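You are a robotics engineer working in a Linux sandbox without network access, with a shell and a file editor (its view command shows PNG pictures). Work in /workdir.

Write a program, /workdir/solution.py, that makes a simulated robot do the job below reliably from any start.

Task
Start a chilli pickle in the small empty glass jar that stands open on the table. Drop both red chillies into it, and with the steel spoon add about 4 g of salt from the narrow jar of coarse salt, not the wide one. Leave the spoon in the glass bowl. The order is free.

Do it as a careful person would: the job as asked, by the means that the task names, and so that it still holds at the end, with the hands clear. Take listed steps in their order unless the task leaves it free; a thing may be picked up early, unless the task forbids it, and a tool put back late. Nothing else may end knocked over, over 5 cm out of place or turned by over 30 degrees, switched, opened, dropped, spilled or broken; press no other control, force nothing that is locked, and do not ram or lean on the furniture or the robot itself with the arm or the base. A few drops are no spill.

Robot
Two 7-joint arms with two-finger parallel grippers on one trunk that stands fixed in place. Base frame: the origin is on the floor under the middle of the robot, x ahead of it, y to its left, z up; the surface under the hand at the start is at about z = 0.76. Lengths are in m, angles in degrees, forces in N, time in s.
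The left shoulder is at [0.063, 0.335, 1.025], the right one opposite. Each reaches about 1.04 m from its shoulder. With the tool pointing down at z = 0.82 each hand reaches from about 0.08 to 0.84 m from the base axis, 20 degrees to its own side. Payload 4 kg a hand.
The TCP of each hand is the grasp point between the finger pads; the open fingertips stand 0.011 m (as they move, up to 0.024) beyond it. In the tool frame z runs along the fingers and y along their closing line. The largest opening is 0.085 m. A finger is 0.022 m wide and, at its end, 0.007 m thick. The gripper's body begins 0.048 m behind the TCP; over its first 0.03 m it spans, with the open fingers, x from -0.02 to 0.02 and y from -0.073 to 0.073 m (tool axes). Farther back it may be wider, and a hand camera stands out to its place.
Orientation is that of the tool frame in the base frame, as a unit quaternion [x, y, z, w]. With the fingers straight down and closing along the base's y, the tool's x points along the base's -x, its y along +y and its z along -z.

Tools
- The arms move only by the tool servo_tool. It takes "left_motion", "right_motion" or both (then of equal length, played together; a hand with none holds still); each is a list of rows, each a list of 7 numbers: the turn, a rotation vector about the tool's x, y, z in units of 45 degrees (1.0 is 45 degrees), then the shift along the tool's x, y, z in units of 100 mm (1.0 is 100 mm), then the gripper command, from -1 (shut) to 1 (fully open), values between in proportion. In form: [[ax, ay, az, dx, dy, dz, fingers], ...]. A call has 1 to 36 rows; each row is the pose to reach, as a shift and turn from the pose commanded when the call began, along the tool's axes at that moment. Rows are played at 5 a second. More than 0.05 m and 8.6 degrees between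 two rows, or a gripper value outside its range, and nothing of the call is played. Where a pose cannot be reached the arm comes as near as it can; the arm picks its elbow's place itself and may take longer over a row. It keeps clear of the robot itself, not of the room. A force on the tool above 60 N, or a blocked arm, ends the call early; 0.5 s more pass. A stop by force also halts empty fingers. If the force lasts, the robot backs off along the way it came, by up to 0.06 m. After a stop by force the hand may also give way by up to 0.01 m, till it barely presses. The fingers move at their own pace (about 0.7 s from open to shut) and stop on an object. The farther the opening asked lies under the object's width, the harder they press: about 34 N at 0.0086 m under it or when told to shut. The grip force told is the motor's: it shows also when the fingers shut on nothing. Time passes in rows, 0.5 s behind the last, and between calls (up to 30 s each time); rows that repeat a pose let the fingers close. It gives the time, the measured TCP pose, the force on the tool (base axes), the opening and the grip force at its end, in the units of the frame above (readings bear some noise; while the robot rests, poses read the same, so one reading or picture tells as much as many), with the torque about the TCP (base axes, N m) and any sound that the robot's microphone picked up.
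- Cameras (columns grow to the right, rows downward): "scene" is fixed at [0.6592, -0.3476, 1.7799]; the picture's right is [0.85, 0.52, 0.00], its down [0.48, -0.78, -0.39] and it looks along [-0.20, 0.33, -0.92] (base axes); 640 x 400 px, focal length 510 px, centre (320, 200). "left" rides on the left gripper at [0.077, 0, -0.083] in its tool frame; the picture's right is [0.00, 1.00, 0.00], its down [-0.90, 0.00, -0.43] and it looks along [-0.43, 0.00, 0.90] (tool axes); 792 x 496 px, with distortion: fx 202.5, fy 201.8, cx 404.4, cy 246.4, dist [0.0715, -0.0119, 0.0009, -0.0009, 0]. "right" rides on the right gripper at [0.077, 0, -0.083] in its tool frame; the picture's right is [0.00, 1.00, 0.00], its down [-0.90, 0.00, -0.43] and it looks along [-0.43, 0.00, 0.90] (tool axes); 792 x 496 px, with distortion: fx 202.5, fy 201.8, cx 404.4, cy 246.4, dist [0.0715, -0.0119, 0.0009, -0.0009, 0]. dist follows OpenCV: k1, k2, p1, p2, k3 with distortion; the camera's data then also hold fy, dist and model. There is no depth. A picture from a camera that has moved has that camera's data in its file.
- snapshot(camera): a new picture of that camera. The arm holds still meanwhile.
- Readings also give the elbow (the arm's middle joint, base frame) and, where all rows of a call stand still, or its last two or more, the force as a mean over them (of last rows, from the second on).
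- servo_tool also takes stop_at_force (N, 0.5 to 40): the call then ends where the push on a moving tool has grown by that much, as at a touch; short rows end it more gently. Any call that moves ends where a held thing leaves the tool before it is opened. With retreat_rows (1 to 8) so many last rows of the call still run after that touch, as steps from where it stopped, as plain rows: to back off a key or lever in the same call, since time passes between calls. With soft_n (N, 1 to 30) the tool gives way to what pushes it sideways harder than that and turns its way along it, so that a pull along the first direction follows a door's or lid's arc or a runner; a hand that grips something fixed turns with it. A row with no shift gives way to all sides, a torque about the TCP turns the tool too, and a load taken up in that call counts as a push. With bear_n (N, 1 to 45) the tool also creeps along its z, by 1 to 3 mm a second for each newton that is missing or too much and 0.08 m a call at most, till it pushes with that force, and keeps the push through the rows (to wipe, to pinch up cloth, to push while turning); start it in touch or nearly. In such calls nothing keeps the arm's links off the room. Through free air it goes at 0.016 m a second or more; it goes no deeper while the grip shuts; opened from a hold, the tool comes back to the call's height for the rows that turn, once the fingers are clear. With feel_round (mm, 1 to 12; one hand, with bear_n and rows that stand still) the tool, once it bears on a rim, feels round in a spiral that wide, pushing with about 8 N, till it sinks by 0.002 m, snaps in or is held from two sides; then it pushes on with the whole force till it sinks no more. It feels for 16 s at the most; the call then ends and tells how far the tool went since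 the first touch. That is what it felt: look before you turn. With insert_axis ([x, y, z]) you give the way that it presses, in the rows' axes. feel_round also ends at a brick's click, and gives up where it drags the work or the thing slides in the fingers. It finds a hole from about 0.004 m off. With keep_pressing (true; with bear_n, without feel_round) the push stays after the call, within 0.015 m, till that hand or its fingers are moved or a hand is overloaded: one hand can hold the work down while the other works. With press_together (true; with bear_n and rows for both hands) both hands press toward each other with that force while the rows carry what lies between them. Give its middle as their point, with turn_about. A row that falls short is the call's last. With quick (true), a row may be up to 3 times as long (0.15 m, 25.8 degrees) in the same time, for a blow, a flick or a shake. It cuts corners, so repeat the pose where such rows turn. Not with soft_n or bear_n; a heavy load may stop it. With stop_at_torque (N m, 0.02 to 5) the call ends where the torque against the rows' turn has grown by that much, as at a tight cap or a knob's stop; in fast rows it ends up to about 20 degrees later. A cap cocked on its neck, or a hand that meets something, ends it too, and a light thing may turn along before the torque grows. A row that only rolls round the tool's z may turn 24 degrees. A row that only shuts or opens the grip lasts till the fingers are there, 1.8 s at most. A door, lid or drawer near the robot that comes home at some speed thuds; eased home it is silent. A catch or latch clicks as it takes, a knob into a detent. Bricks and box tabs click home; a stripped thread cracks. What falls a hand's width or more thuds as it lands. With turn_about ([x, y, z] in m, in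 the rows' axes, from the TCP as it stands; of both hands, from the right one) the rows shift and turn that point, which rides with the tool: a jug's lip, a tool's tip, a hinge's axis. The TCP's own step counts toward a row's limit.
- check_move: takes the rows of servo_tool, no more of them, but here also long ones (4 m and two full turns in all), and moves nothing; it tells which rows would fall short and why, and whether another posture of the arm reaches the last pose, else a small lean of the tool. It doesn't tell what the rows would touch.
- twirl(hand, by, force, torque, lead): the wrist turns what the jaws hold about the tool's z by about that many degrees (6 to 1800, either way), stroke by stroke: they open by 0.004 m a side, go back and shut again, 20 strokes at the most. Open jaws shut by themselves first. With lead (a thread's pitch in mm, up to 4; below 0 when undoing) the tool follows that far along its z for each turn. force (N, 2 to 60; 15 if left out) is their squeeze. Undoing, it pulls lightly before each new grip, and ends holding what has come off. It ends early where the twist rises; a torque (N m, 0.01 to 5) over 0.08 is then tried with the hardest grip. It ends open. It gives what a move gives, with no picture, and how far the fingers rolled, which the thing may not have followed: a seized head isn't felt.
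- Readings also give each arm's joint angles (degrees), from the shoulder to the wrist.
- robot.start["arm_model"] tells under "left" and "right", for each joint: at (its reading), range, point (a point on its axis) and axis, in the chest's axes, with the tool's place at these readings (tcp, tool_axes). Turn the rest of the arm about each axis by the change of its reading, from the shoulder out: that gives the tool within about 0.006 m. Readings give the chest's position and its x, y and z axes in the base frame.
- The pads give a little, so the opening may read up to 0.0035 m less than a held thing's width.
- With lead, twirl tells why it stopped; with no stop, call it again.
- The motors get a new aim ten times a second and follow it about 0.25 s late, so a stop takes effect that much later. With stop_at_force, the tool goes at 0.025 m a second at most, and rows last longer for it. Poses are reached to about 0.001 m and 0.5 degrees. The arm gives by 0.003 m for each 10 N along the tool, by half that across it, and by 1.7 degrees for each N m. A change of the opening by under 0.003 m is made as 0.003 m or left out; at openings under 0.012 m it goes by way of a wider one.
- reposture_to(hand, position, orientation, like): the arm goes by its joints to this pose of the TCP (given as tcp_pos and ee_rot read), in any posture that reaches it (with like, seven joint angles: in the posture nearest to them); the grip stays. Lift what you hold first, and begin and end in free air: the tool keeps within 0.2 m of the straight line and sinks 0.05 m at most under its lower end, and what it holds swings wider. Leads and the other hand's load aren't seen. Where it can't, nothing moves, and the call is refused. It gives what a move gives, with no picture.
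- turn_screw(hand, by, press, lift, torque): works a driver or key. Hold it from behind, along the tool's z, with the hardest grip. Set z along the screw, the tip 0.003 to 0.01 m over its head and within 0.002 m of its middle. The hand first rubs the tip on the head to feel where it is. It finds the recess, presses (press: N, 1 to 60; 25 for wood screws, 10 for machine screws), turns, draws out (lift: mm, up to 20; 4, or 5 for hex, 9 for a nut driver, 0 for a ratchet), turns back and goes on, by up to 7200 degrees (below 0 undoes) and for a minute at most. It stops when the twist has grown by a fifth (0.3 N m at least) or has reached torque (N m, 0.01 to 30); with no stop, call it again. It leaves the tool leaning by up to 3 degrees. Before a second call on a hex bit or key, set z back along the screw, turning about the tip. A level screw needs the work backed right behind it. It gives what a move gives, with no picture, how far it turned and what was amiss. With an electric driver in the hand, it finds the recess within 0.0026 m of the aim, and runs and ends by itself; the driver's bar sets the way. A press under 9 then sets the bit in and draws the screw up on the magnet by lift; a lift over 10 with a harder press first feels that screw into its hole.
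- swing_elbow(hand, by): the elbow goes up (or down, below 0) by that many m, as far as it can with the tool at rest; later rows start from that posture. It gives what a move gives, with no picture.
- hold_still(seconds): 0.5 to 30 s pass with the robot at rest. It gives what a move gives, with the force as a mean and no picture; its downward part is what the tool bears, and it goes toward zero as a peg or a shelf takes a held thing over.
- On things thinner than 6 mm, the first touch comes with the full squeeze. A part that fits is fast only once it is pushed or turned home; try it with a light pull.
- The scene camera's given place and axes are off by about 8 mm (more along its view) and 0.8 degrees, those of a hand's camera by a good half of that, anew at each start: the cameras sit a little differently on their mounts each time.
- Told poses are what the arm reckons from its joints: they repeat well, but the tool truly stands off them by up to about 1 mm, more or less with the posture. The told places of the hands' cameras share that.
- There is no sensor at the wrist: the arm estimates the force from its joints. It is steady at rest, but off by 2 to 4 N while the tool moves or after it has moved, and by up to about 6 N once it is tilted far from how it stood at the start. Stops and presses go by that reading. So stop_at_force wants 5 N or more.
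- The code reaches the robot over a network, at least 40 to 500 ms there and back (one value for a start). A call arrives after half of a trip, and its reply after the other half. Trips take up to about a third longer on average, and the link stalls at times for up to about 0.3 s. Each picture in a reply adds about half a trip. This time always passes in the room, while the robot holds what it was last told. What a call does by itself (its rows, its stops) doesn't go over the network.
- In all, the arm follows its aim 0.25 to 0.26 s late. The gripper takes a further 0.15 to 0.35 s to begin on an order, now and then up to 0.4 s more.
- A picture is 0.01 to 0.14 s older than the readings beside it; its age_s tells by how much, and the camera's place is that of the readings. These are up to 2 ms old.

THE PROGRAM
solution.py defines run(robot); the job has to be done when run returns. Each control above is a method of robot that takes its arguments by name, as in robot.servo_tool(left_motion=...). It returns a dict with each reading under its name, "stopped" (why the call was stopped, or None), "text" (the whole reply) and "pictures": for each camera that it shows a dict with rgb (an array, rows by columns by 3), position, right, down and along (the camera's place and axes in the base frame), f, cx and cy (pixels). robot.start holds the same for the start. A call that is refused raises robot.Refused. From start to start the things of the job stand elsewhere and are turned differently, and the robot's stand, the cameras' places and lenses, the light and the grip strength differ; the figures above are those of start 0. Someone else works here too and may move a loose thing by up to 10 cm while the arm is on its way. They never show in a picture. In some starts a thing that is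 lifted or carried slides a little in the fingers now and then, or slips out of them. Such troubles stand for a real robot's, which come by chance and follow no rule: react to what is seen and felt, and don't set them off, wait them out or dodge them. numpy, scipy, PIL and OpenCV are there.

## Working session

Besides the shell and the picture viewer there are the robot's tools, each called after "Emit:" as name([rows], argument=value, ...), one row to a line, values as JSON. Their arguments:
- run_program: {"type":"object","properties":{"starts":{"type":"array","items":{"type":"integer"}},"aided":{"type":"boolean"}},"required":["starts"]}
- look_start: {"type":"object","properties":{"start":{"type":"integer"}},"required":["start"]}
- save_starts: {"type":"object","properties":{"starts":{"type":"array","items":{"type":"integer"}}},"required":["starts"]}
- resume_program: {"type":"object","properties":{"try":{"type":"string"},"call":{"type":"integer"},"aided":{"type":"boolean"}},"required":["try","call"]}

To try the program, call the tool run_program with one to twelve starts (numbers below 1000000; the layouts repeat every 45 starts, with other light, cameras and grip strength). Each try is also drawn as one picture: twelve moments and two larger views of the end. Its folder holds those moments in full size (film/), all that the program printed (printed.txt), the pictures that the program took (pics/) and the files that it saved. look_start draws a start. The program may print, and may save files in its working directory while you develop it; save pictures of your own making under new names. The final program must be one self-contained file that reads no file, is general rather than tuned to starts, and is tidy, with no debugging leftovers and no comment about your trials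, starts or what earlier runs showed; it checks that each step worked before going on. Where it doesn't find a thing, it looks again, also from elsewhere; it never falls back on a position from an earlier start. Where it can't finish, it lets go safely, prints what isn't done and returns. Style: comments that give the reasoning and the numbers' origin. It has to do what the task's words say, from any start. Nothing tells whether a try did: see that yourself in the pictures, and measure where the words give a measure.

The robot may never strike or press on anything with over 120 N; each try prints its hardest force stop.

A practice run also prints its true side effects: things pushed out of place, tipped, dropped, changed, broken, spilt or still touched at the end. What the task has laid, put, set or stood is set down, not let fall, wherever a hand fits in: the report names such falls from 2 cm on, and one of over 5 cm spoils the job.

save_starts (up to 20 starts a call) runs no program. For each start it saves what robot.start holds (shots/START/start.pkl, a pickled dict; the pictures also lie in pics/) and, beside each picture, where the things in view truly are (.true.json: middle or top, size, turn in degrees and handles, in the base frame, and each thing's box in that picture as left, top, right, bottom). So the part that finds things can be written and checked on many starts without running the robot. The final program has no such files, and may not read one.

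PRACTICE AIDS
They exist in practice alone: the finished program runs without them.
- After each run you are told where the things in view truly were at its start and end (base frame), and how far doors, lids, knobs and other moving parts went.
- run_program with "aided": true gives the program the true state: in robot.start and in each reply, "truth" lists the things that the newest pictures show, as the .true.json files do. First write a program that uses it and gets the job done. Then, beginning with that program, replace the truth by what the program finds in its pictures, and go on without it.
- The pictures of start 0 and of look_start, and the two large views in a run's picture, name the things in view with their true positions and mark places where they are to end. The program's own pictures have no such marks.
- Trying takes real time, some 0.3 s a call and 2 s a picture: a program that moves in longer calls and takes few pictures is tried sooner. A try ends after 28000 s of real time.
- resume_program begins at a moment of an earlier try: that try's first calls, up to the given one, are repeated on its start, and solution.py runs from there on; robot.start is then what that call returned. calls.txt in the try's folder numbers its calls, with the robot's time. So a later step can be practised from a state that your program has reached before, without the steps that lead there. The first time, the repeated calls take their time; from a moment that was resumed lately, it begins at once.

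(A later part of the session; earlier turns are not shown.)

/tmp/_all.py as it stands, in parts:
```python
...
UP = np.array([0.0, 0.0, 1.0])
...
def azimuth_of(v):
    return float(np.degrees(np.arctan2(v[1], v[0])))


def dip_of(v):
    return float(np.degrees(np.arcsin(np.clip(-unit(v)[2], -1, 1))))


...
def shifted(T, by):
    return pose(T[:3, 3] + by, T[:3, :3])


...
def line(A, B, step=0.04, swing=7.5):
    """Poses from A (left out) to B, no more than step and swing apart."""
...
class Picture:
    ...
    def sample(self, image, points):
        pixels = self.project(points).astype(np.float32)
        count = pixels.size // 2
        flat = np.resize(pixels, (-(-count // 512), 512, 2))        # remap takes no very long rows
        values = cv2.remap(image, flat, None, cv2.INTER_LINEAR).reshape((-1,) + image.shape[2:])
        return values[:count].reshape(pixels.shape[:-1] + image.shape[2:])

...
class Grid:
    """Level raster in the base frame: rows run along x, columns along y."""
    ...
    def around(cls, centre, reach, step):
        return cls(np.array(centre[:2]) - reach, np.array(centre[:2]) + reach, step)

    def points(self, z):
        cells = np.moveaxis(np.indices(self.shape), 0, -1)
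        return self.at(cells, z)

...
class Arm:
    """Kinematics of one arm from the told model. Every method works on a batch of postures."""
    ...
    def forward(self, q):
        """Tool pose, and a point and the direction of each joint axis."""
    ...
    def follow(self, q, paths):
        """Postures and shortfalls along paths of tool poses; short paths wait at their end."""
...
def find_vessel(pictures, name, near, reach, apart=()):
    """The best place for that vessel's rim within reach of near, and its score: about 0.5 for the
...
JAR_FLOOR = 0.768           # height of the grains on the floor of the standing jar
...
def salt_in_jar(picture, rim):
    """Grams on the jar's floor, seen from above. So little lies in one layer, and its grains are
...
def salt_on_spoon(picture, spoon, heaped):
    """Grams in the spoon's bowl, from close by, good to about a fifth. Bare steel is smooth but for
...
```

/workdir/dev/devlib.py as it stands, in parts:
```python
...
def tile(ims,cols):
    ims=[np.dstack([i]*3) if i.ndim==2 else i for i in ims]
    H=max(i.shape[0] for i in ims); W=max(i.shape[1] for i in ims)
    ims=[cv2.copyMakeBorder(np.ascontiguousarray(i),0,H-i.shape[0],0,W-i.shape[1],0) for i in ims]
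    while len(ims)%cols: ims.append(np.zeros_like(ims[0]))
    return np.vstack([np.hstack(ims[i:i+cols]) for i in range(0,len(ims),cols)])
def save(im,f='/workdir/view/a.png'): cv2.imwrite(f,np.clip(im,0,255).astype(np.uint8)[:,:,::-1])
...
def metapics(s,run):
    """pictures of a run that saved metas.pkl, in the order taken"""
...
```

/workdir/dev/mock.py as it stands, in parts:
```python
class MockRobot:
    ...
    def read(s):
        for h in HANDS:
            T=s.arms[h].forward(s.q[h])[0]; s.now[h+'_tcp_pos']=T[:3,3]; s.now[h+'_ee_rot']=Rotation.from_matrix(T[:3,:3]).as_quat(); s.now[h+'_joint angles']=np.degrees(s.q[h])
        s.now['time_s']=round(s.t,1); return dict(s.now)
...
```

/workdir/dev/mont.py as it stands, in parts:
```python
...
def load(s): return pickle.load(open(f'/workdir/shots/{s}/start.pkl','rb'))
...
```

View /workdir/runs/015_start11/film.png

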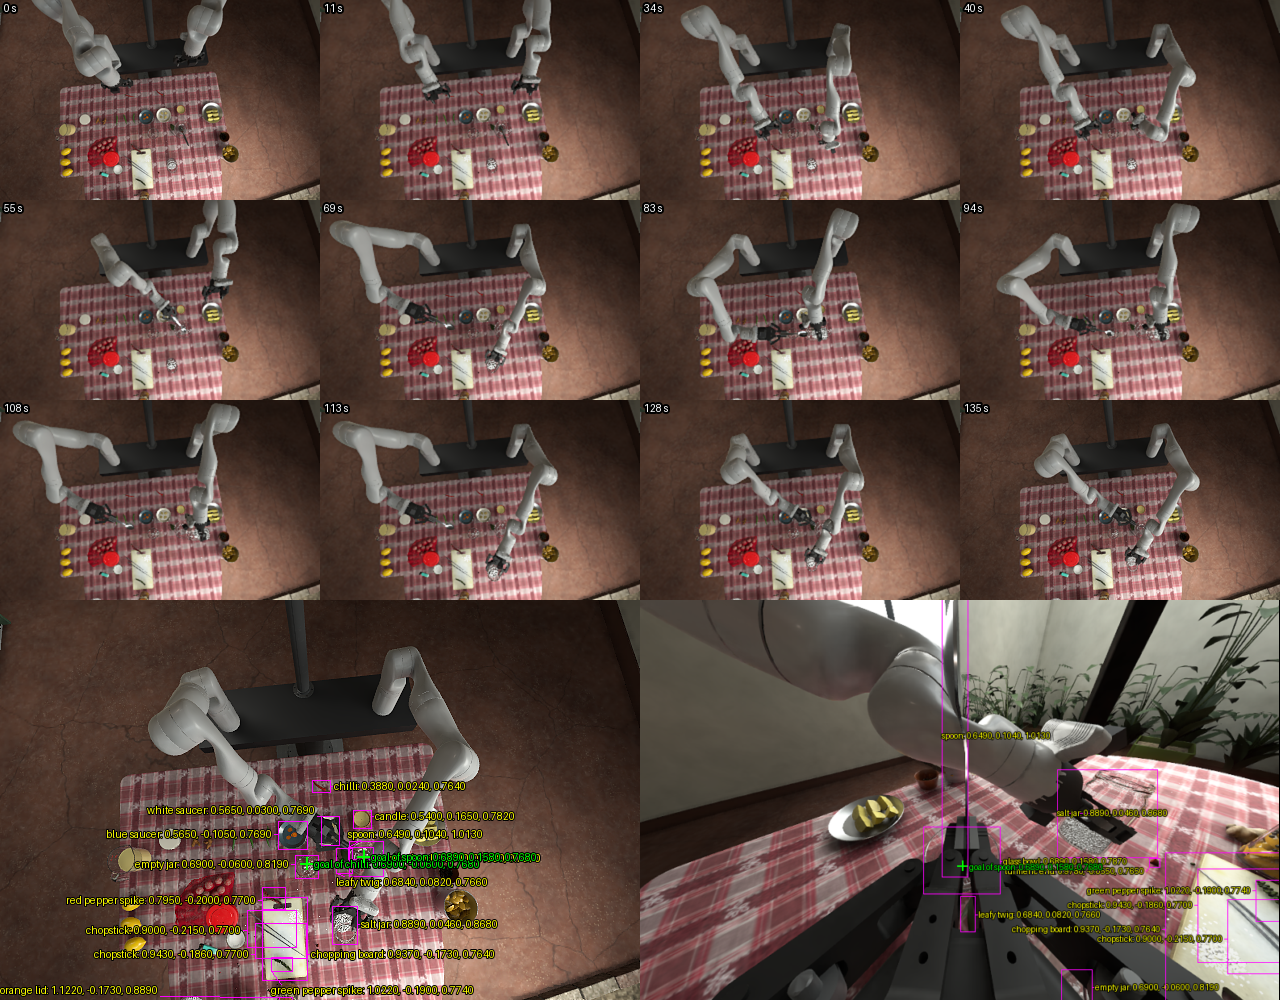

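```bash
cd /workdir && ls runs/015_start11; for s in 12 8; do echo == $s; grep -v "cand\|pic " runs/015_start$s/log.txt | cut -c1-170; done
```

```text
calls.txt
film
film.png
log.txt
metas.pkl
pics
printed.txt
solution.py
== 12
salt jar [1.0064 0.2656 0.8835] 0.43
glass bowl [0.6382 0.158  0.8114] 0.51
empty jar [ 0.6609 -0.0075  0.878 ] 0.51
   spoon [ 5.9831  6.1556  0.0587 25.0702  0.0006] 0.43
STEP look over the table 15.6
   check glass bowl [0.6373 0.1576 0.8114] [-0.0009 -0.0004  0.    ] 0.62 [[0.638, 0.158, 0.787]]
   spoon [ 6.0749  5.0749  0.0733 24.9673 -0.0006] 0.29
   grasp left spoon 0.0129 30.1 [0.5, -1.9, 0.4] 33.8
   check glass bowl [0.6375 0.1586 0.8114] [0.0002 0.001  0.    ] 0.65 [[0.638, 0.158, 0.787]]
   spoon [215.1779   7.1119   0.064   27.0859   0.001 ] 0.39
   grasp right spoon 0.0131 29.9 [-2.6, -0.7, 0.5] 56.6
SLIP the spoon slipped out of the right hand 59.7 None [array([0.52, 0.33, 1.05]), array([0.549, 0.09 , 0.91 ])]
   check glass bowl [0.6375 0.1577 0.8114] [-0.     -0.0009  0.    ] 0.68 [[0.638, 0.158, 0.787]]
   spoon [219.0272   6.1343   0.0579  23.6213   0.0004] 0.42
   check glass bowl [0.6377 0.1583 0.8114] [0.0001 0.0007 0.    ] 0.64 [[0.638, 0.158, 0.787]]
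   spoon [218.9048   5.5853   0.059   25.6577   0.0003] 0.32
   grasp right spoon 0.0131 29.7 [-2.1, -0.4, -0.6] 69.3
   held spoon False [ 0.0018 -0.     -0.0155 -3.8503 -0.1519] 0.4 [-0.0134  0.0004  0.1518]
   check salt jar [1.0065 0.2661 0.8835] [0.     0.0005 0.    ] 0.78 [[1.007, 0.266, 0.821]]
   check salt jar [1.006  0.266  0.8835] [-0.0005 -0.0001  0.    ] 0.75 [[1.007, 0.266, 0.821]]
   grasp left salt jar 0.0743 29.7 [0.7, -0.5, 0.9] 85.0
   held jar [ 0.0645 -0.0013 -0.0166 15.0103] 0.42 [0.36, 0.26, 0.26, 0.42, 0.28, 0.29, 0.29]
   camera in jar frame [-0.0609 -0.0013  0.0293]
   stations [0.5 1.  1.1 1.3 1.6 1.7] [0.7  0.1  1.03] 0
   held jar [ 0.0697 -0.0007 -0.0217 20.0787] 0.43 [0.29, 0.43, 0.34, 0.28, 0.43, 0.31, 0.43]
   camera in jar frame [-0.0551 -0.0007  0.0279]
   held spoon False [ 0.0025  0.0004 -0.017  -4.3407 -0.1061] 0.42 [-0.0142  0.0007  0.1502]
   held spoon True [ 0.0029  0.0006 -0.0172 -4.0941  0.1708] 0.45 [-0.0131  0.0001  0.1501]
   LOAD False 0.05 102.0
   held spoon True [ 0.0027  0.0008 -0.0175 -4.9721 -0.0186] 0.38 [-0.0158  0.0009  0.1495]
   LOAD True 1.64 107.3
   scooped 0.072 heap 0.0688
   held spoon True [ 0.0025  0.0007 -0.017  -5.8937  0.312 ] 0.38 [-0.0187 -0.0002  0.1497]
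   LOAD True 3.53 112.7
   scooped 0.0737 heap 0.0683
   elbow right [0.042 0.153 0.021] [-23.  60. -13. 108.  91. -82. -12.] (np.float64(0.0004201659717019846), np.float64(0.23463223071433553)) 119.1
   check empty jar [ 0.6603 -0.0067  0.878 ] [-0.0006  0.0009  0.    ] 0.32 [[0.661, -0.008, 0.819]]
   check empty jar [ 0.6606 -0.0082  0.878 ] [ 0.0003 -0.0016  0.    ] 0.33 [[0.661, -0.008, 0.819]]
   held spoon False [ 0.0028  0.0011 -0.0172 -6.1014 -0.1263] 0.13 [-0.019   0.0015  0.1494]
   top view [0.6606 0.0057 0.878 ] 0.69 [[0.661, 0.005, 0.819]]
   top view [0.6608 0.0098 0.878 ] 0.68 [[0.661, 0.008, 0.819]]
   SALT load 3.53 counted 4.647252071759839 total 4.65 129.8
STEP add the salt 129.8
   elbow left [-0.    -0.085  0.031] [ -6.  66. -12.  51.  78. -12. -61.] (np.float64(0.0025220873221072455), np.float64(0.48216586530276945)) 144.4
   held jar [ 0.0534 -0.001  -0.0066 11.7635] 0.4 [0.39, 0.18, 0.15, 0.36, 0.29, 0.39, 0.4]
STEP put the salt jar back 148.3
   held spoon False [  0.0015   0.0007  -0.0149 -13.2125   0.2637] 0.25 [-0.0408 -0.0001  0.1477]
   check glass bowl [0.6377 0.1585 0.8114] [0.0001 0.0002 0.    ] 0.45 [[0.638, 0.158, 0.787]]
   held spoon False [  0.0019   0.0009  -0.0149 -11.8918  -0.161 ] 0.1 [-0.0366  0.0014  0.1487]
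   check glass bowl [0.6372 0.1577 0.8114] [-0.0005 -0.0009  0.    ] 0.52 [[0.638, 0.158, 0.787]]
   spoon [251.1152 -36.2598   0.0798  25.5493  -0.0008] 0.19
STEP leave the spoon in the glass bowl 166.6
   pinch plans [(np.float64(33.2), 'left'), (np.float64(11.4), 'right')]
   elbow right [-0.038 -0.192  0.052] [64. 30.  5. 97. -3. 54.  7.] (np.float64(0.0008298152386817644), np.float64(0.15394532117814266)) 173.5
   pod [0.2867 0.0739 0.7645] [array([0.2887, 0.0764, 0.7645])] (0.0, (1, 0, 0)) [[0.284, 0.072, 0.763], [0.293, -0.211, 0.764]]
   grasp right chilli 0.0092 30.5 [-0.4, 0.3, 2.0] 178.1
   check empty jar [0.6599 0.0099 0.878 ] [-0.0009  0.0001  0.    ] 0.09 [[0.657, 0.042, 0.819]]
   again empty jar [0.657 0.04  0.878] 0.31 [[0.657, 0.04, 0.819]]
   again empty jar [0.6568 0.04   0.878 ] 0.48 [[0.657, 0.039, 0.819]]
   check empty jar [0.6557 0.0407 0.878 ] [-0.0011  0.0008  0.    ] 0.57 [[0.657, 0.04, 0.819]]
   check empty jar [0.6553 0.0443 0.878 ] [-0.0004  0.0036  0.    ] 0.62 [[0.656, 0.043, 0.819]]
   check empty jar [0.654  0.0481 0.878 ] [-0.0013  0.0038  0.    ] 0.76 [[0.654, 0.047, 0.819]]
   check empty jar [0.6543 0.0474 0.878 ] [ 0.0004 -0.0007  0.    ] 0.74 [[0.655, 0.046, 0.819]]
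   dropped 0 428 [[0.662, 0.051, 0.804], [0.293, -0.211, 0.764]]
   pinch plans [(np.float64(37.6), 'left'), (np.float64(8.6), 'right')]
   pod [ 0.2947 -0.2058  0.7645] [array([ 0.2962, -0.2089,  0.7645])] (0.0, (1, 0, 0)) [[0.661, 0.052, 0.804], [0.293, -0.211, 0.764], [0.509, -0.203, 0.764], [0.509, -0.
   grasp right chilli 0.0099 30.4 [0.2, 1.4, 1.4] 208.5
   check empty jar [0.6529 0.0456 0.878 ] [-0.0014 -0.0018  0.    ] 0.55 [[0.654, 0.044, 0.819]]
   check empty jar [0.6529 0.0463 0.878 ] [-0.      0.0007  0.    ] 0.6 [[0.654, 0.046, 0.819]]
   check empty jar [0.6519 0.0494 0.878 ] [-0.001   0.0032  0.    ] 0.75 [[0.652, 0.048, 0.819]]
   dropped 0 671 [[0.655, 0.047, 0.796], [0.647, 0.056, 0.793]]
STEP drop both red chillies in 223.8
STEP clear the hands 227.5
== 8
salt jar [0.7955 0.0473 0.8835] 0.61
glass bowl [0.6381 0.2079 0.8114] 0.54
empty jar [ 0.635  -0.0038  0.878 ] 0.55
   spoon [ 6.5384  6.8014  0.0553 24.4892  0.0006] 0.42
STEP look over the table 15.8
   check glass bowl [0.6381 0.2081 0.8114] [-0.      0.0002  0.    ] 0.68 [[0.638, 0.208, 0.787]]
   spoon [ 6.8727  8.2536  0.0666 24.4459 -0.0007] 0.33
   grasp left spoon 0.0132 41.5 [1.0, -0.2, 1.8] 34.4
SLIP the spoon slipped out of the left hand 39.8 None [array([0.692, 0.132, 0.856]), array([ 0.68 , -0.169,  1.02 ])]
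   check glass bowl [0.6379 0.2075 0.8114] [-0.0002 -0.0006  0.    ] 0.68 [[0.638, 0.208, 0.787]]
   spoon [318.0322   2.3125   0.0568  22.6965  -0.0006] 0.47
   check glass bowl [0.6378 0.208  0.8114] [-0.      0.0005  0.    ] 0.65 [[0.638, 0.208, 0.787]]
   spoon [317.9972   4.051    0.0649  24.736   -0.0006] 0.38
   grasp left spoon 0.0132 41.4 [0.4, 1.6, -0.4] 52.1
   elbow right [-0.058  0.065  0.021] [ 33.  45. -11. 128.   2. -57.   8.] (np.float64(0.000749173859175192), np.float64(0.36029701050196694)) 70.2
   check glass bowl [0.6375 0.2084 0.8114] [-0.0004  0.0005  0.    ] 0.57 [[0.638, 0.208, 0.787]]
   spoon [221.0118   3.4333   0.054   21.8021   0.0004] 0.32
   grasp right spoon 0.0132 41.4 [-1.6, -2.5, 1.7] 75.2
   held spoon False [-0.0001  0.0001 -0.0187 -1.5719 -0.1917] 0.27 [-0.0087  0.0006  0.1491]
   check salt jar [0.7947 0.0473 0.8835] [-0.0008 -0.0001  0.    ] 0.74 [[0.796, 0.047, 0.821]]
   check salt jar [0.7954 0.0477 0.8835] [0.0006 0.0004 0.    ] 0.71 [[0.796, 0.047, 0.821]]
   grasp left salt jar 0.0739 41.7 [-0.3, 1.2, 0.9] 94.2
   held jar [ 0.0678 -0.0002 -0.0241 21.0744] 0.64 [0.64, 0.61, 0.64, 0.31, 0.61, 0.35, 0.64]
   camera in jar frame [-0.0517 -0.0002  0.0298]
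   stations [0.2 0.7 1.4 1.4 1.5 1.5] [0.7  0.1  1.03] 0
   held jar [ 0.0637 -0.0001 -0.0247 23.3692] 0.68 [0.56, 0.68, 0.68, 0.58, 0.45, 0.56, 0.22]
   camera in jar frame [-0.0482 -0.0001  0.0354]
   held spoon False [ 0.0022 -0.     -0.0194 -1.5626  0.473 ] 0.39 [-0.0064 -0.0014  0.1484]
   held spoon True [ 0.0026  0.0001 -0.0208 -2.7031 -0.1649] 0.38 [-0.0093  0.0006  0.1468]
   LOAD False 0.0 109.3
   held spoon True [ 0.0029 -0.     -0.02   -3.1621 -0.0787] 0.4 [-0.0104  0.0002  0.1475]
   LOAD True 1.35 114.7
   scooped 0.0721 heap 0.0694
   held spoon True [ 0.0033 -0.0001 -0.0207 -3.0339 -0.4215] 0.39 [-0.0095  0.0012  0.1468]
   LOAD True 2.58 120.2
   scooped 0.0746 heap 0.0708
   check empty jar [ 0.6355 -0.0029  0.878 ] [0.0005 0.0009 0.    ] 0.21 [[0.635, -0.004, 0.819]]
   again empty jar [ 0.5313 -0.0487  0.878 ] 0.32 [[0.635, -0.004, 0.819]]
   again empty jar [ 0.5148 -0.1284  0.878 ] 0.2 [[0.635, -0.004, 0.819]]
   again empty jar [ 0.5463 -0.1709  0.878 ] 0.3 [[0.635, -0.004, 0.819]]
STEP add the salt 135.8
   held jar [ 0.0611 -0.0003 -0.0267 27.1085] 0.63 [0.63, 0.63, 0.55, 0.63, 0.63, 0.37, 0.55]
   held jar [ 0.0619 -0.0002 -0.0263 26.8943] 0.74 [0.74, 0.74, 0.65, 0.74, 0.45, 0.74, 0.47]
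   set down True None [ 0.00094505 -0.00052044  0.00212236] [2.2, 1.4, 2.6]
   check salt jar [0.7875 0.0523 0.8835] [-0.0079  0.0047  0.001 ] 0.72 [[0.79, 0.053, 0.822]]
   check salt jar [0.7879 0.0532 0.8835] [0.0004 0.0008 0.    ] 0.71 [[0.789, 0.054, 0.822]]
STEP put the salt jar back 160.8
   held spoon False [ 0.0039 -0.0003 -0.0213 -2.6711 -0.0738] 0.29 [-0.0079 -0.0001  0.1463]
   check glass bowl [0.6379 0.2084 0.8114] [ 0.0004 -0.0001  0.    ] 0.57 [[0.638, 0.208, 0.787]]
   held spoon False [ 0.0039 -0.0002 -0.0224  3.7122 -0.6072] 0.04 [0.0108 0.0016 0.1455]
   check glass bowl [0.6382 0.2086 0.8114] [0.0003 0.0002 0.    ] 0.57 [[0.638, 0.208, 0.787]]
   spoon [221.9872   2.6752   0.0632  26.0304   0.0004] 0.29
STEP leave the spoon in the glass bowl 172.1
   pinch plans [(np.float64(23.7), 'left'), (np.float64(10.2), 'right')]
   pod [ 0.4076 -0.2876  0.7645] [array([ 0.4082, -0.2862,  0.7645])] (0.0, (-1, 0, 0)) [[0.41, 0.039, 0.763], [0.411, -0.291, 0.764], [0.508, -0.285, 0.763], [0.509, -0.
   grasp right chilli 0.0099 41.6 [-0.6, -0.8, 1.0] 181.4
   check empty jar [ 0.5388 -0.1597  0.878 ] [-0.0075  0.0111  0.    ] 0.09 [[0.635, -0.004, 0.819]]
   again empty jar [ 0.5349 -0.1588  0.878 ] 0.38 [[0.635, -0.004, 0.819]]
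   again empty jar [ 0.5346 -0.1588  0.878 ] 0.25 [[0.635, -0.004, 0.819]]
   again empty jar [ 0.5365 -0.3798  0.878 ] 0.29 [[0.635, -0.004, 0.819]]
   check empty jar [ 0.5252 -0.3841  0.878 ] [-0.0114 -0.0042  0.    ] 0.06 [[0.635, -0.004, 0.819]]
   again empty jar [ 0.4481 -0.4623  0.878 ] 0.32 [[0.635, -0.004, 0.819]]
   again empty jar [ 0.6004 -0.3386  0.878 ] 0.14 [[0.635, -0.004, 0.819]]
   again empty jar [ 0.4389 -0.1306  0.878 ] 0.32 [[0.635, -0.004, 0.819]]
   check empty jar [ 0.4276 -0.1386  0.878 ] [-0.0113 -0.008   0.    ] 0.07 [[0.635, -0.004, 0.819]]
   again empty jar [ 0.5108 -0.1431  0.878 ] 0.44 [[0.635, -0.004, 0.819]]
   again empty jar [ 0.3687 -0.2588  0.878 ] 0.17 [[0.635, -0.004, 0.819]]
   again empty jar [ 0.243  -0.3646  0.878 ] 0.28 [[0.635, -0.004, 0.819]]
STEP drop both red chillies in 223.1
STEP clear the hands 242.4
```

```bash
cd /workdir && grep -v "cand\|pic " runs/015_start5/log.txt | cut -c1-170
```

```text
salt jar [0.8175 0.2279 0.8835] 0.56
glass bowl [0.6886 0.107  0.8114] 0.45
empty jar [ 0.871  -0.0738  0.878 ] 0.55
   spoon [ 6.6658  7.0146  0.0592 23.9839  0.0004] 0.52
STEP look over the table 15.9
   check glass bowl [0.6885 0.1073 0.8114] [-0.0002  0.0003  0.    ] 0.61 [[0.688, 0.108, 0.787]]
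   spoon [ 6.2429  6.2696  0.0606 24.5234 -0.0006] 0.33
   grasp left spoon 0.0129 21.0 [-0.1, -0.8, -0.4] 35.1
   check glass bowl [0.6887 0.1075 0.8114] [0.0003 0.0001 0.    ] 0.55 [[0.688, 0.108, 0.787]]
   spoon [208.5463   5.5964   0.0606  25.557    0.001 ] 0.4
   grasp right spoon 0.0131 20.7 [1.9, 0.5, -0.8] 57.6
SLIP the spoon slipped out of the right hand 61.2 None [array([0.52, 0.33, 1.05]), array([0.593, 0.05 , 0.926])]
   check glass bowl [0.688  0.1073 0.8114] [-0.0007 -0.0002  0.    ] 0.54 [[0.688, 0.108, 0.787]]
   spoon [205.7504   5.8934   0.0575  23.802    0.0003] 0.47
   check glass bowl [0.689  0.1079 0.8114] [0.001  0.0006 0.    ] 0.46 [[0.688, 0.108, 0.787]]
   spoon [205.4568   6.1536   0.0599  25.2462   0.001 ] 0.41
   grasp right spoon 0.0131 20.6 [1.3, 1.6, -0.7] 71.9
SLIP the spoon slipped out of the right hand 75.0 None [array([0.52, 0.33, 1.05]), array([0.592, 0.056, 0.911])]
   check glass bowl [0.688  0.1058 0.8114] [-0.001 -0.002  0.   ] 0.42 [[0.688, 0.108, 0.787]]
   spoon [205.8502   6.5049   0.0571  23.2134   0.0004] 0.46
   check glass bowl [0.6887 0.1073 0.8114] [0.0007 0.0015 0.    ] 0.5 [[0.688, 0.108, 0.787]]
   spoon [206.419    5.517    0.0602  25.7406   0.0008] 0.38
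   grasp right spoon 0.0131 21.2 [1.1, 1.6, -1.3] 85.6
SLIP the spoon slipped out of the right hand 89.1 None [array([0.52, 0.33, 1.05]), array([0.591, 0.054, 0.93 ])]
   check glass bowl [0.6881 0.1057 0.8114] [-0.0007 -0.0016  0.    ] 0.44 [[0.688, 0.108, 0.787]]
   spoon [201.6599   0.8964   0.057   23.6046   0.0006] 0.5
   check glass bowl [0.6878 0.1065 0.8114] [-0.0002  0.0008  0.    ] 0.61 [[0.688, 0.108, 0.787]]
   spoon [202.3393  -0.4408   0.0563  24.6244   0.0007] 0.55
   grasp left spoon 0.0131 20.8 [-1.4, -0.6, -1.1] 107.1
   check glass bowl [0.6889 0.1074 0.8114] [0.0011 0.001  0.    ] 0.56 [[0.688, 0.108, 0.787]]
   spoon [215.4696  -0.7876   0.0592  25.2224   0.001 ] 0.45
   grasp right spoon 0.0131 20.4 [1.7, 0.9, -1.1] 126.2
   held spoon False [ 0.0022  0.0001 -0.0173 -2.1455  0.1068] 0.4 [-0.008  -0.0002  0.1504]
   check salt jar [0.8176 0.2279 0.8835] [0.0001 0.     0.    ] 0.58 [[0.818, 0.228, 0.821]]
   check salt jar [0.8174 0.2285 0.8835] [-0.0001  0.0007  0.    ] 0.74 [[0.818, 0.228, 0.821]]
   grasp left salt jar 0.0757 20.8 [1.0, -0.3, 0.6] 140.9
   held jar [ 0.0426 -0.0001 -0.0178 23.2851] 0.19 [0.04, 0.08, 0.14, 0.06, 0.19, 0.04, 0.05]
   held jar [ 0.0427 -0.0004 -0.0178 23.2525] 0.19 [0.07, 0.19, 0.09, 0.14, 0.06, 0.05, 0.09]
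   set down False stopped in row 15 (left hand): the force on the tool changed by as much as was asked; the commanded pose now lies on the row's line, as far along as the
   check salt jar [0.817  0.2262 0.8835] [-0.0004 -0.0023  0.001 ] 0.71 [[0.817, 0.226, 0.821]]
   check salt jar [0.8164 0.2261 0.8835] [-0.0006 -0.0001  0.    ] 0.62 [[0.817, 0.226, 0.821]]
   check salt jar [0.8162 0.2268 0.8835] [-0.0002  0.0007  0.    ] 0.69 [[0.817, 0.226, 0.821]]
   grasp left salt jar 0.0757 20.9 [1.1, -1.1, -0.2] 163.3
   held jar [ 0.0425 -0.0011 -0.0151 24.2983] 0.2 [0.11, 0.09, 0.08, 0.09, 0.2, 0.09, 0.2]
   held jar [ 0.0427 -0.0008 -0.0152 24.2067] 0.2 [0.02, 0.09, 0.08, 0.05, 0.2, 0.05, 0.2]
   set down False stopped in row 15 (left hand): the force on the tool changed by as much as was asked; the commanded pose now lies on the row's line, as far along as the
   check salt jar [0.8182 0.2266 0.8835] [ 0.0021 -0.0002  0.001 ] 0.73 [[0.818, 0.227, 0.821]]
   check salt jar [0.8176 0.2267 0.8835] [-0.0007  0.0001  0.    ] 0.59 [[0.818, 0.227, 0.821]]
   check salt jar [0.818  0.2269 0.8835] [0.0004 0.0001 0.    ] 0.67 [[0.818, 0.227, 0.821]]
   grasp left salt jar 0.0752 20.7 [0.8, -0.9, 0.6] 184.8
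   held jar [ 0.0677  0.0004 -0.0234 20.7929] 0.54 [0.54, 0.54, 0.54, 0.46, 0.49, 0.46, 0.32]
   camera in jar frame [-0.0524  0.0004  0.0299]
   stations [0.2 0.2 0.4 0.8 1.  1.1] [0.69 0.02 1.03] -7
   held jar [ 0.0665  0.0001 -0.0232 20.834 ] 0.62 [0.62, 0.62, 0.62, 0.62, 0.45, 0.45, 0.62]
   camera in jar frame [-0.0521  0.0001  0.031 ]
   held spoon False [ 0.0042  0.0005 -0.0159 -7.9396  0.3453] 0.42 [-0.023  -0.0005  0.15  ]
   held spoon True [ 0.0039  0.0004 -0.0158 -7.8809  0.1647] 0.41 [-0.0231 -0.0001  0.15  ]
   LOAD False 0.0 199.7
   held spoon True [ 0.004   0.0002 -0.0161 -7.4441 -0.0288] 0.4 [-0.0218  0.0003  0.1499]
   LOAD True 2.15 205.3
   scooped 0.0721 heap 0.0678
   held spoon True [ 0.004   0.0001 -0.0155 -6.8639 -0.2935] 0.39 [-0.0201  0.0009  0.1508]
   LOAD True 3.26 211.1
   scooped 0.0722 heap 0.0678
   elbow right [0.017 0.114 0.019] [-12.  62.  -9. 101.  58. -78. -11.] (np.float64(0.0014630658753057577), np.float64(0.2361001930087583)) 217.8
   check empty jar [ 0.8702 -0.0739  0.878 ] [-0.0008 -0.0001  0.    ] 0.45 [[0.87, -0.073, 0.819]]
   check empty jar [ 0.8698 -0.074   0.878 ] [-0.0004 -0.      0.    ] 0.53 [[0.87, -0.073, 0.819]]
   held spoon False [ 0.0052  0.0005 -0.0137 -7.3855 -0.9965] 0.22 [-0.0204  0.0034  0.1524]
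   top view [ 0.8518 -0.1004  0.878 ] 0.59 [[0.852, -0.1, 0.82]]
   SALT load 3.26 counted 4.284856797287292 total 4.28 227.6
STEP add the salt 227.6
   elbow left [-0.003 -0.092  0.019] [ -6.  46. -10.  98.  28. -33. -10.] (np.float64(0.000948920648528714), np.float64(0.2375231569115929)) 240.9
   held jar [ 0.065  -0.     -0.0244 24.4921] 0.6 [0.6, 0.6, 0.6, 0.6, 0.55, 0.6, 0.3]
   held jar [ 0.0641 -0.0002 -0.0248 25.3943] 0.55 [0.55, 0.55, 0.55, 0.5, 0.55, 0.55, 0.55]
   set down True None [-0.00031551 -0.00003736  0.00160245] [1.2, -0.9, 2.6]
   check salt jar [0.8159 0.2265 0.8835] [-0.0021 -0.0003  0.001 ] 0.69 [[0.816, 0.227, 0.821]]
STEP put the salt jar back 257.3
   held spoon False [ 0.004  -0.0001 -0.016  -6.2496 -0.3807] 0.42 [-0.0183  0.001   0.1506]
   check glass bowl [0.6882 0.107  0.8114] [-0.0007 -0.0005  0.    ] 0.62 [[0.688, 0.108, 0.787]]
   held spoon False [ 0.0053 -0.0001 -0.0138  9.7877 -0.3028] 0.1 [0.0299 0.0008 0.1525]
   check glass bowl [0.6893 0.1075 0.8114] [0.0011 0.0005 0.    ] 0.52 [[0.688, 0.108, 0.787]]
   spoon [215.0376   0.2281   0.0558  22.6075   0.0008] 0.39
STEP leave the spoon in the glass bowl 271.0
   pinch plans [(np.float64(26.3), 'left'), (np.float64(8.6), 'right')]
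   pod [ 0.3996 -0.3919  0.7645] [array([ 0.3999, -0.3952,  0.7645])] (0.0, (1, 0, 0)) [[0.331, -0.124, 0.763], [0.391, -0.39, 0.764], [0.558, -0.385, 0.763], [0.559, -0.
   grasp right chilli 0.0103 21.3 [1.0, -1.0, 2.0] 283.4
   check empty jar [ 0.8442 -0.1115  0.878 ] [-0.0076 -0.011   0.    ] 0.13 [[0.824, -0.111, 0.82]]
   again empty jar [ 0.8208 -0.1071  0.878 ] 0.58 [[0.821, -0.109, 0.82]]
   again empty jar [ 0.8206 -0.1069  0.878 ] 0.44 [[0.821, -0.102, 0.819]]
   check empty jar [ 0.8178 -0.0995  0.878 ] [-0.0028  0.0073  0.    ] 0.74 [[0.817, -0.098, 0.819]]
   check empty jar [ 0.8183 -0.097   0.878 ] [0.0004 0.0025 0.    ] 0.75 [[0.817, -0.099, 0.82]]
   check empty jar [ 0.8132 -0.1048  0.878 ] [-0.005  -0.0078  0.    ] 0.57 [[0.81, -0.107, 0.819]]
   check empty jar [ 0.8076 -0.1107  0.878 ] [-0.0056 -0.0059  0.    ] 0.51 [[0.807, -0.109, 0.82]]
   check empty jar [ 0.8077 -0.1099  0.878 ] [0.0001 0.0009 0.    ] 0.49 [[0.807, -0.106, 0.82]]
   check empty jar [ 0.8081 -0.1109  0.878 ] [ 0.0004 -0.0011  0.    ] 0.75 [[0.808, -0.11, 0.819]]
   dropped 0 404 [[0.331, -0.124, 0.763], [0.814, -0.112, 0.793]]
   pinch plans [(np.float64(12.0), 'left'), (np.float64(8.8), 'right')]
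   pod [ 0.3312 -0.1288  0.7645] [array([ 0.3305, -0.1292,  0.7645])] (0.0, (1, 0, 0)) [[0.331, -0.124, 0.763], [0.815, -0.111, 0.793]]
   grasp right chilli 0.0092 21.0 [0.7, 0.7, 0.7] 318.8
   check empty jar [ 0.814  -0.1102  0.878 ] [0.0059 0.0008 0.    ] 0.75 [[0.814, -0.11, 0.819]]
   check empty jar [ 0.8145 -0.11    0.878 ] [0.0005 0.0001 0.    ] 0.75 [[0.815, -0.109, 0.819]]
STEP drop both red chillies in 331.5
STEP clear the hands 335.5
```

```bash
cd /workdir && cat > /tmp/a.py <<'E'
exec(open('/workdir/dev/devlib.py').read())
ims=[];ims2=[]
for s in (5,11,12):
    P=metapics(s,'015')
    p=[p for p in P if p.tag=='count'][-1]
    place,_=find_vessel([p],'empty jar',p.m['places']['empty jar'],0.04)
    g=Grid.around(place,0.045,0.00017); im=p.sample(p.rgb,g.points(JAR_FLOOR)); print(s,salt_in_jar(p,place))
    m=cv2.resize(p.mask,im.shape[:2][::-1],interpolation=cv2.INTER_NEAREST); im2=im.copy(); cv2.drawContours(im2,cv2.findContours(m,cv2.RETR_LIST,cv2.CHAIN_APPROX_NONE)[0],-1,(0,255,0),1)
    ims.append(np.clip(im*1.3,0,255))
    q=[p for p in P if 'weigh_by_eye' in p.m['chain']][-1]; nx=P[q.k+1]
    sp=q.m['tools']['right']@nx.m['in_hand']['right']; print('   load',salt_on_spoon(q,sp,True),q.area)
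    im=q.sample(q.rgb,q.points); im=cv2.resize(im,None,fx=2,fy=2,interpolation=cv2.INTER_CUBIC); im=np.clip(im*1.3,0,255).astype(np.uint8)
    cv2.drawContours(im,cv2.findContours(cv2.resize(q.mask,None,fx=2,fy=2),cv2.RETR_LIST,cv2.CHAIN_APPROX_NONE)[0],-1,(0,255,0),1); ims2.append(im)
save(tile(ims+ims2,3))
print(np.array(pickle.load(open('shots/11/start.pkl','rb'))['arm_model']['left']['range']))
E
python3 /tmp/a.py
```

```text
5 4.284856797287292
   load 3.2586012800000006 360.80000000000007
11 4.930599397069487
   load 2.9349559272000008 337.56000000000006
12 4.518156123579682
   load 3.5336515368000017 379.7200000000001
[[-175.  175.]
 [-126.  126.]
 [-175.  175.]
 [   2.  145.]
 [-175.  175.]
 [-117.  117.]
 [-175.  175.]]
```

View /workdir/view/a.png

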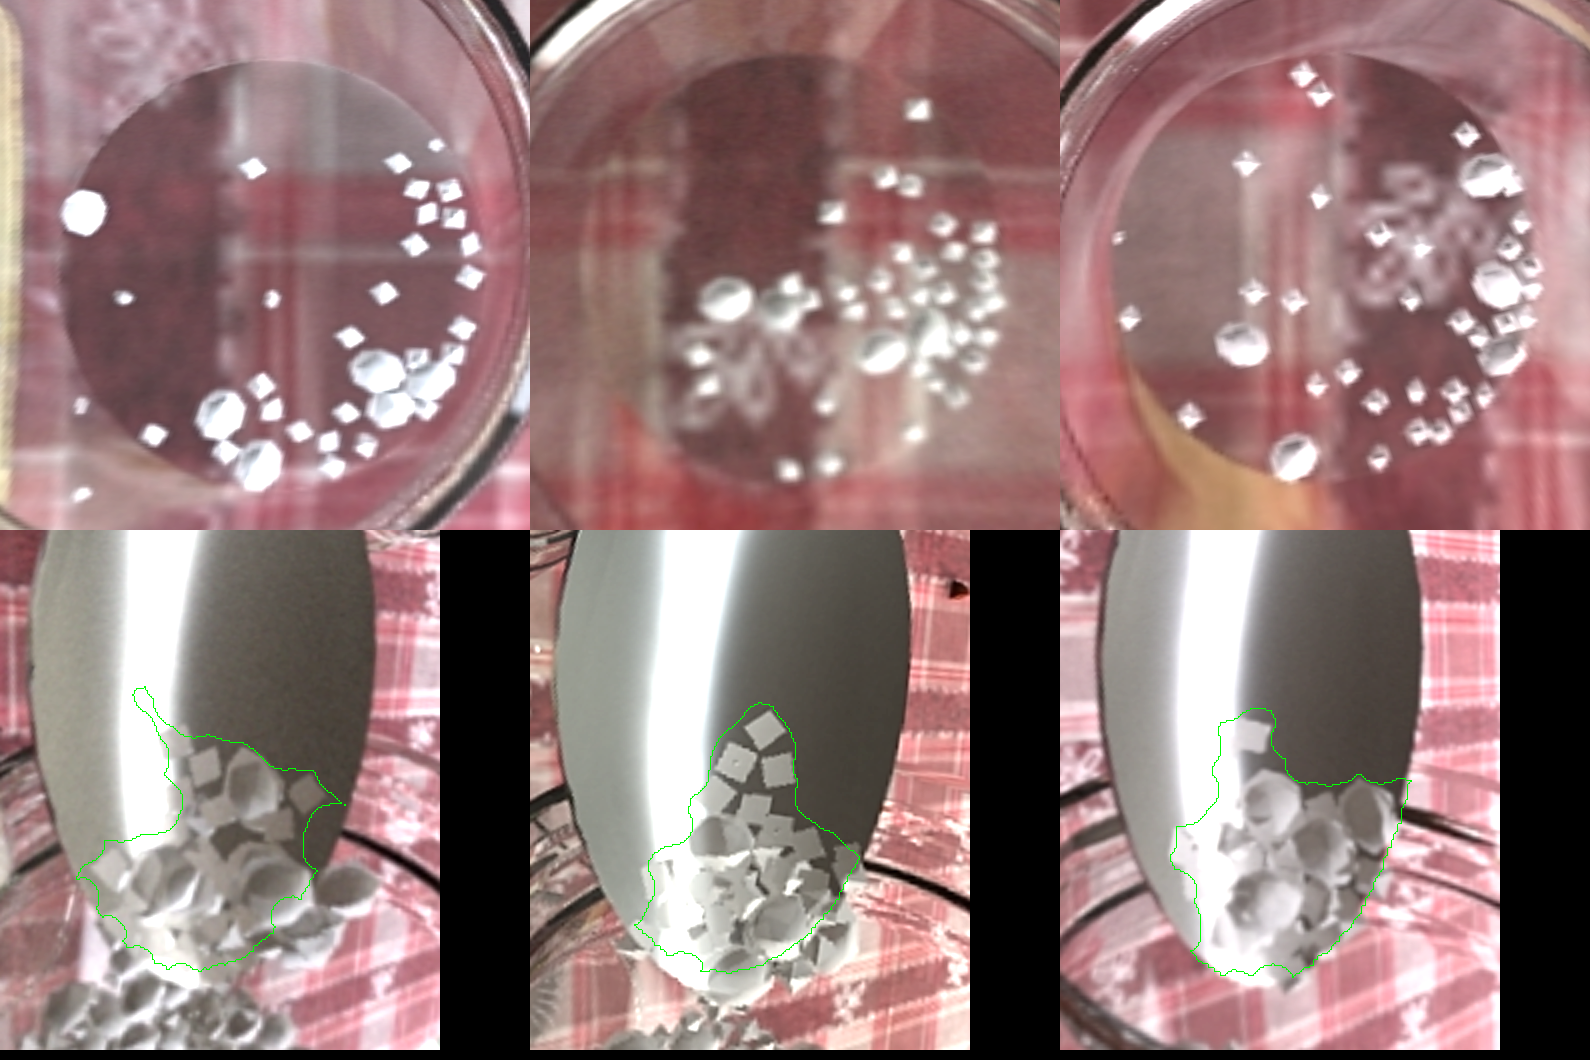

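```bash
cd /workdir && cat > /tmp/a.py <<'E'
exec(open('/workdir/dev/devlib.py').read())
for s,q,k in ((11,[7,60,-12,63,55,-15,-39],None),(12,[-6,66,-12,51,78,-12,-61],None)):
    st=pickle.load(open(f'shots/{s}/start.pkl','rb')); A=Arm(st,'left'); q=np.radians(q); T=A.forward(q)[0]; print(T[:3,3].round(3),round(azimuth_of(T[:3,2])),round(dip_of(T[:3,2])))
    qs,e=A.follow(q[None],[line(T,shifted(T,-0.15*UP),0.01)])
    for a,b in zip(qs[0],e[0]): print(np.degrees(a).round(),round(b,4))
    for m in pickle.load(open(f'runs/015_start{s}/metas.pkl','rb'))[-14 if s==12 else -4:][:6]: print(m['time'],m['chain'][:3],m['tools']['left'][:3,3].round(3),round(azimuth_of(m['tools']['left'][:3,2]),1),round(dip_of(m['tools']['left'][:3,2]),1))
E
python3 /tmp/a.py; sed -n 68,100p runs/015_start12/calls.txt | tr '\n' ';'; tail -8 runs/015_start5/calls.txt
```

```text
[0.922 0.048 0.964] -30 20
[  8.  61. -11.  63.  53. -16. -38.] 0.0
[  8.  61.  -9.  63.  51. -17. -37.] 0.0
[  9.  62.  -8.  64.  50. -18. -36.] 0.0
[  9.  63.  -7.  64.  48. -19. -35.] 0.0
[  9.  64.  -6.  64.  47. -20. -34.] 0.0
[ 10.  64.  -6.  64.  46. -21. -33.] 0.0
[ 10.  65.  -5.  64.  45. -22. -32.] 0.0
[ 10.  66.  -4.  64.  44. -23. -32.] 0.0
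[ 11.  67.  -4.  63.  43. -24. -31.] 0.0
[ 11.  68.  -3.  63.  42. -25. -30.] 0.0
[ 11.  69.  -3.  63.  41. -25. -30.] 0.0
[ 11.  70.  -2.  63.  40. -26. -29.] 0.0
[ 11.  71.  -2.  62.  39. -27. -29.] 0.0
[ 12.  72.  -2.  62.  39. -27. -28.] 0.0
[ 12.  73.  -1.  62.  38. -28. -28.] 0.0
[ 12.  74.  -1.  61.  37. -28. -27.] 0.0
94.5 ['view', 'still_there', 'come_to'] [0.716 0.222 1.007] 7.9 51.8
102.6 ['view', 'count_salt', 'add_salt'] [0.716 0.222 1.007] 7.9 51.8
115.5 ['see_held_jar', 'put_salt_jar_back', 'return_salt_jar'] [0.92  0.044 0.959] -30.8 20.6
120.4 ['see_held_spoon', 'return_spoon', 'insist'] [0.92  0.044 0.834] -30.8 20.6
[1.001 0.268 0.951] -16 21
[ -6.  67. -12.  51.  74. -12. -57.] 0.0
[ -6.  67. -11.  51.  71. -13. -54.] 0.0
[ -5.  68. -10.  51.  68. -14. -52.] 0.0
[ -5.  69.  -9.  51.  65. -15. -49.] 0.0
[ -5.  70.  -8.  51.  62. -16. -48.] 0.0
[ -4.  70.  -7.  51.  60. -16. -46.] 0.0
[ -4.  71.  -7.  51.  58. -17. -45.] 0.0
[ -4.  72.  -6.  51.  57. -18. -43.] 0.0
[ -4.  73.  -5.  51.  55. -18. -42.] 0.0
[ -3.  74.  -5.  51.  54. -19. -41.] 0.0
[ -3.  75.  -4.  50.  52. -20. -40.] 0.0
[ -3.  76.  -4.  50.  51. -20. -39.] 0.0
[ -3.  77.  -3.  50.  50. -21. -39.] 0.0
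[ -3.  78.  -3.  49.  49. -21. -38.] 0.0
[ -2.  79.  -2.  49.  48. -22. -37.] 0.0
[ -2.  80.  -2.  48.  48. -22. -37.] 0.0
152.0 ['view', 'still_there', 'come_to'] [1.002 0.266 0.916] -16.3 11.9
158.2 ['view', 'still_there', 'spoon_still_there'] [1.002 0.266 0.916] -16.3 11.9
173.5 ['view', 'pick_chilli', 'add_chillies'] [0.521 0.331 1.052] 0.2 49.9
184.6 ['view', 'still_there', 'come_to'] [0.521 0.331 1.052] -0.1 49.9
186.3 ['view', 'find_again', 'come_to'] [0.521 0.331 1.052] -0.1 49.9
188.4 ['view', 'find_again', 'come_to'] [0.521 0.331 1.052] 0.2 49.9
68 132.0 s servo_tool;69 134.7 s servo_tool;70 138.4 s servo_tool;71 141.8 s servo_tool;72 144.4 s swing_elbow;73 144.5 s snapshot;74 146.6 s servo_tool;75 148.3 s hold_still;76 148.4 s snapshot;77 152.0 s servo_tool;78 152.1 s snapshot;79 153.7 s servo_tool;80 155.1 s servo_tool;81 156.4 s servo_tool;82 158.2 s servo_tool;83 158.4 s snapshot;84 160.0 s servo_tool;85 161.2 s servo_tool;86 165.0 s servo_tool;87 166.6 s hold_still;88 169.0 s servo_tool;89 172.6 s servo_tool;90 173.5 s swing_elbow;91 173.7 s snapshot;92 175.2 s servo_tool;93 176.9 s servo_tool;94 178.1 s servo_tool;95 180.3 s servo_tool;96 181.3 s servo_tool;97 184.6 s servo_tool;98 184.8 s snapshot;99 186.3 s servo_tool;100 186.5 s snapshot;186 326.4 s servo_tool
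187 326.6 s snapshot
188 327.0 s snapshot
189 329.7 s servo_tool
190 331.5 s hold_still
191 332.4 s servo_tool
192 333.8 s servo_tool
193 335.5 s hold_still
```

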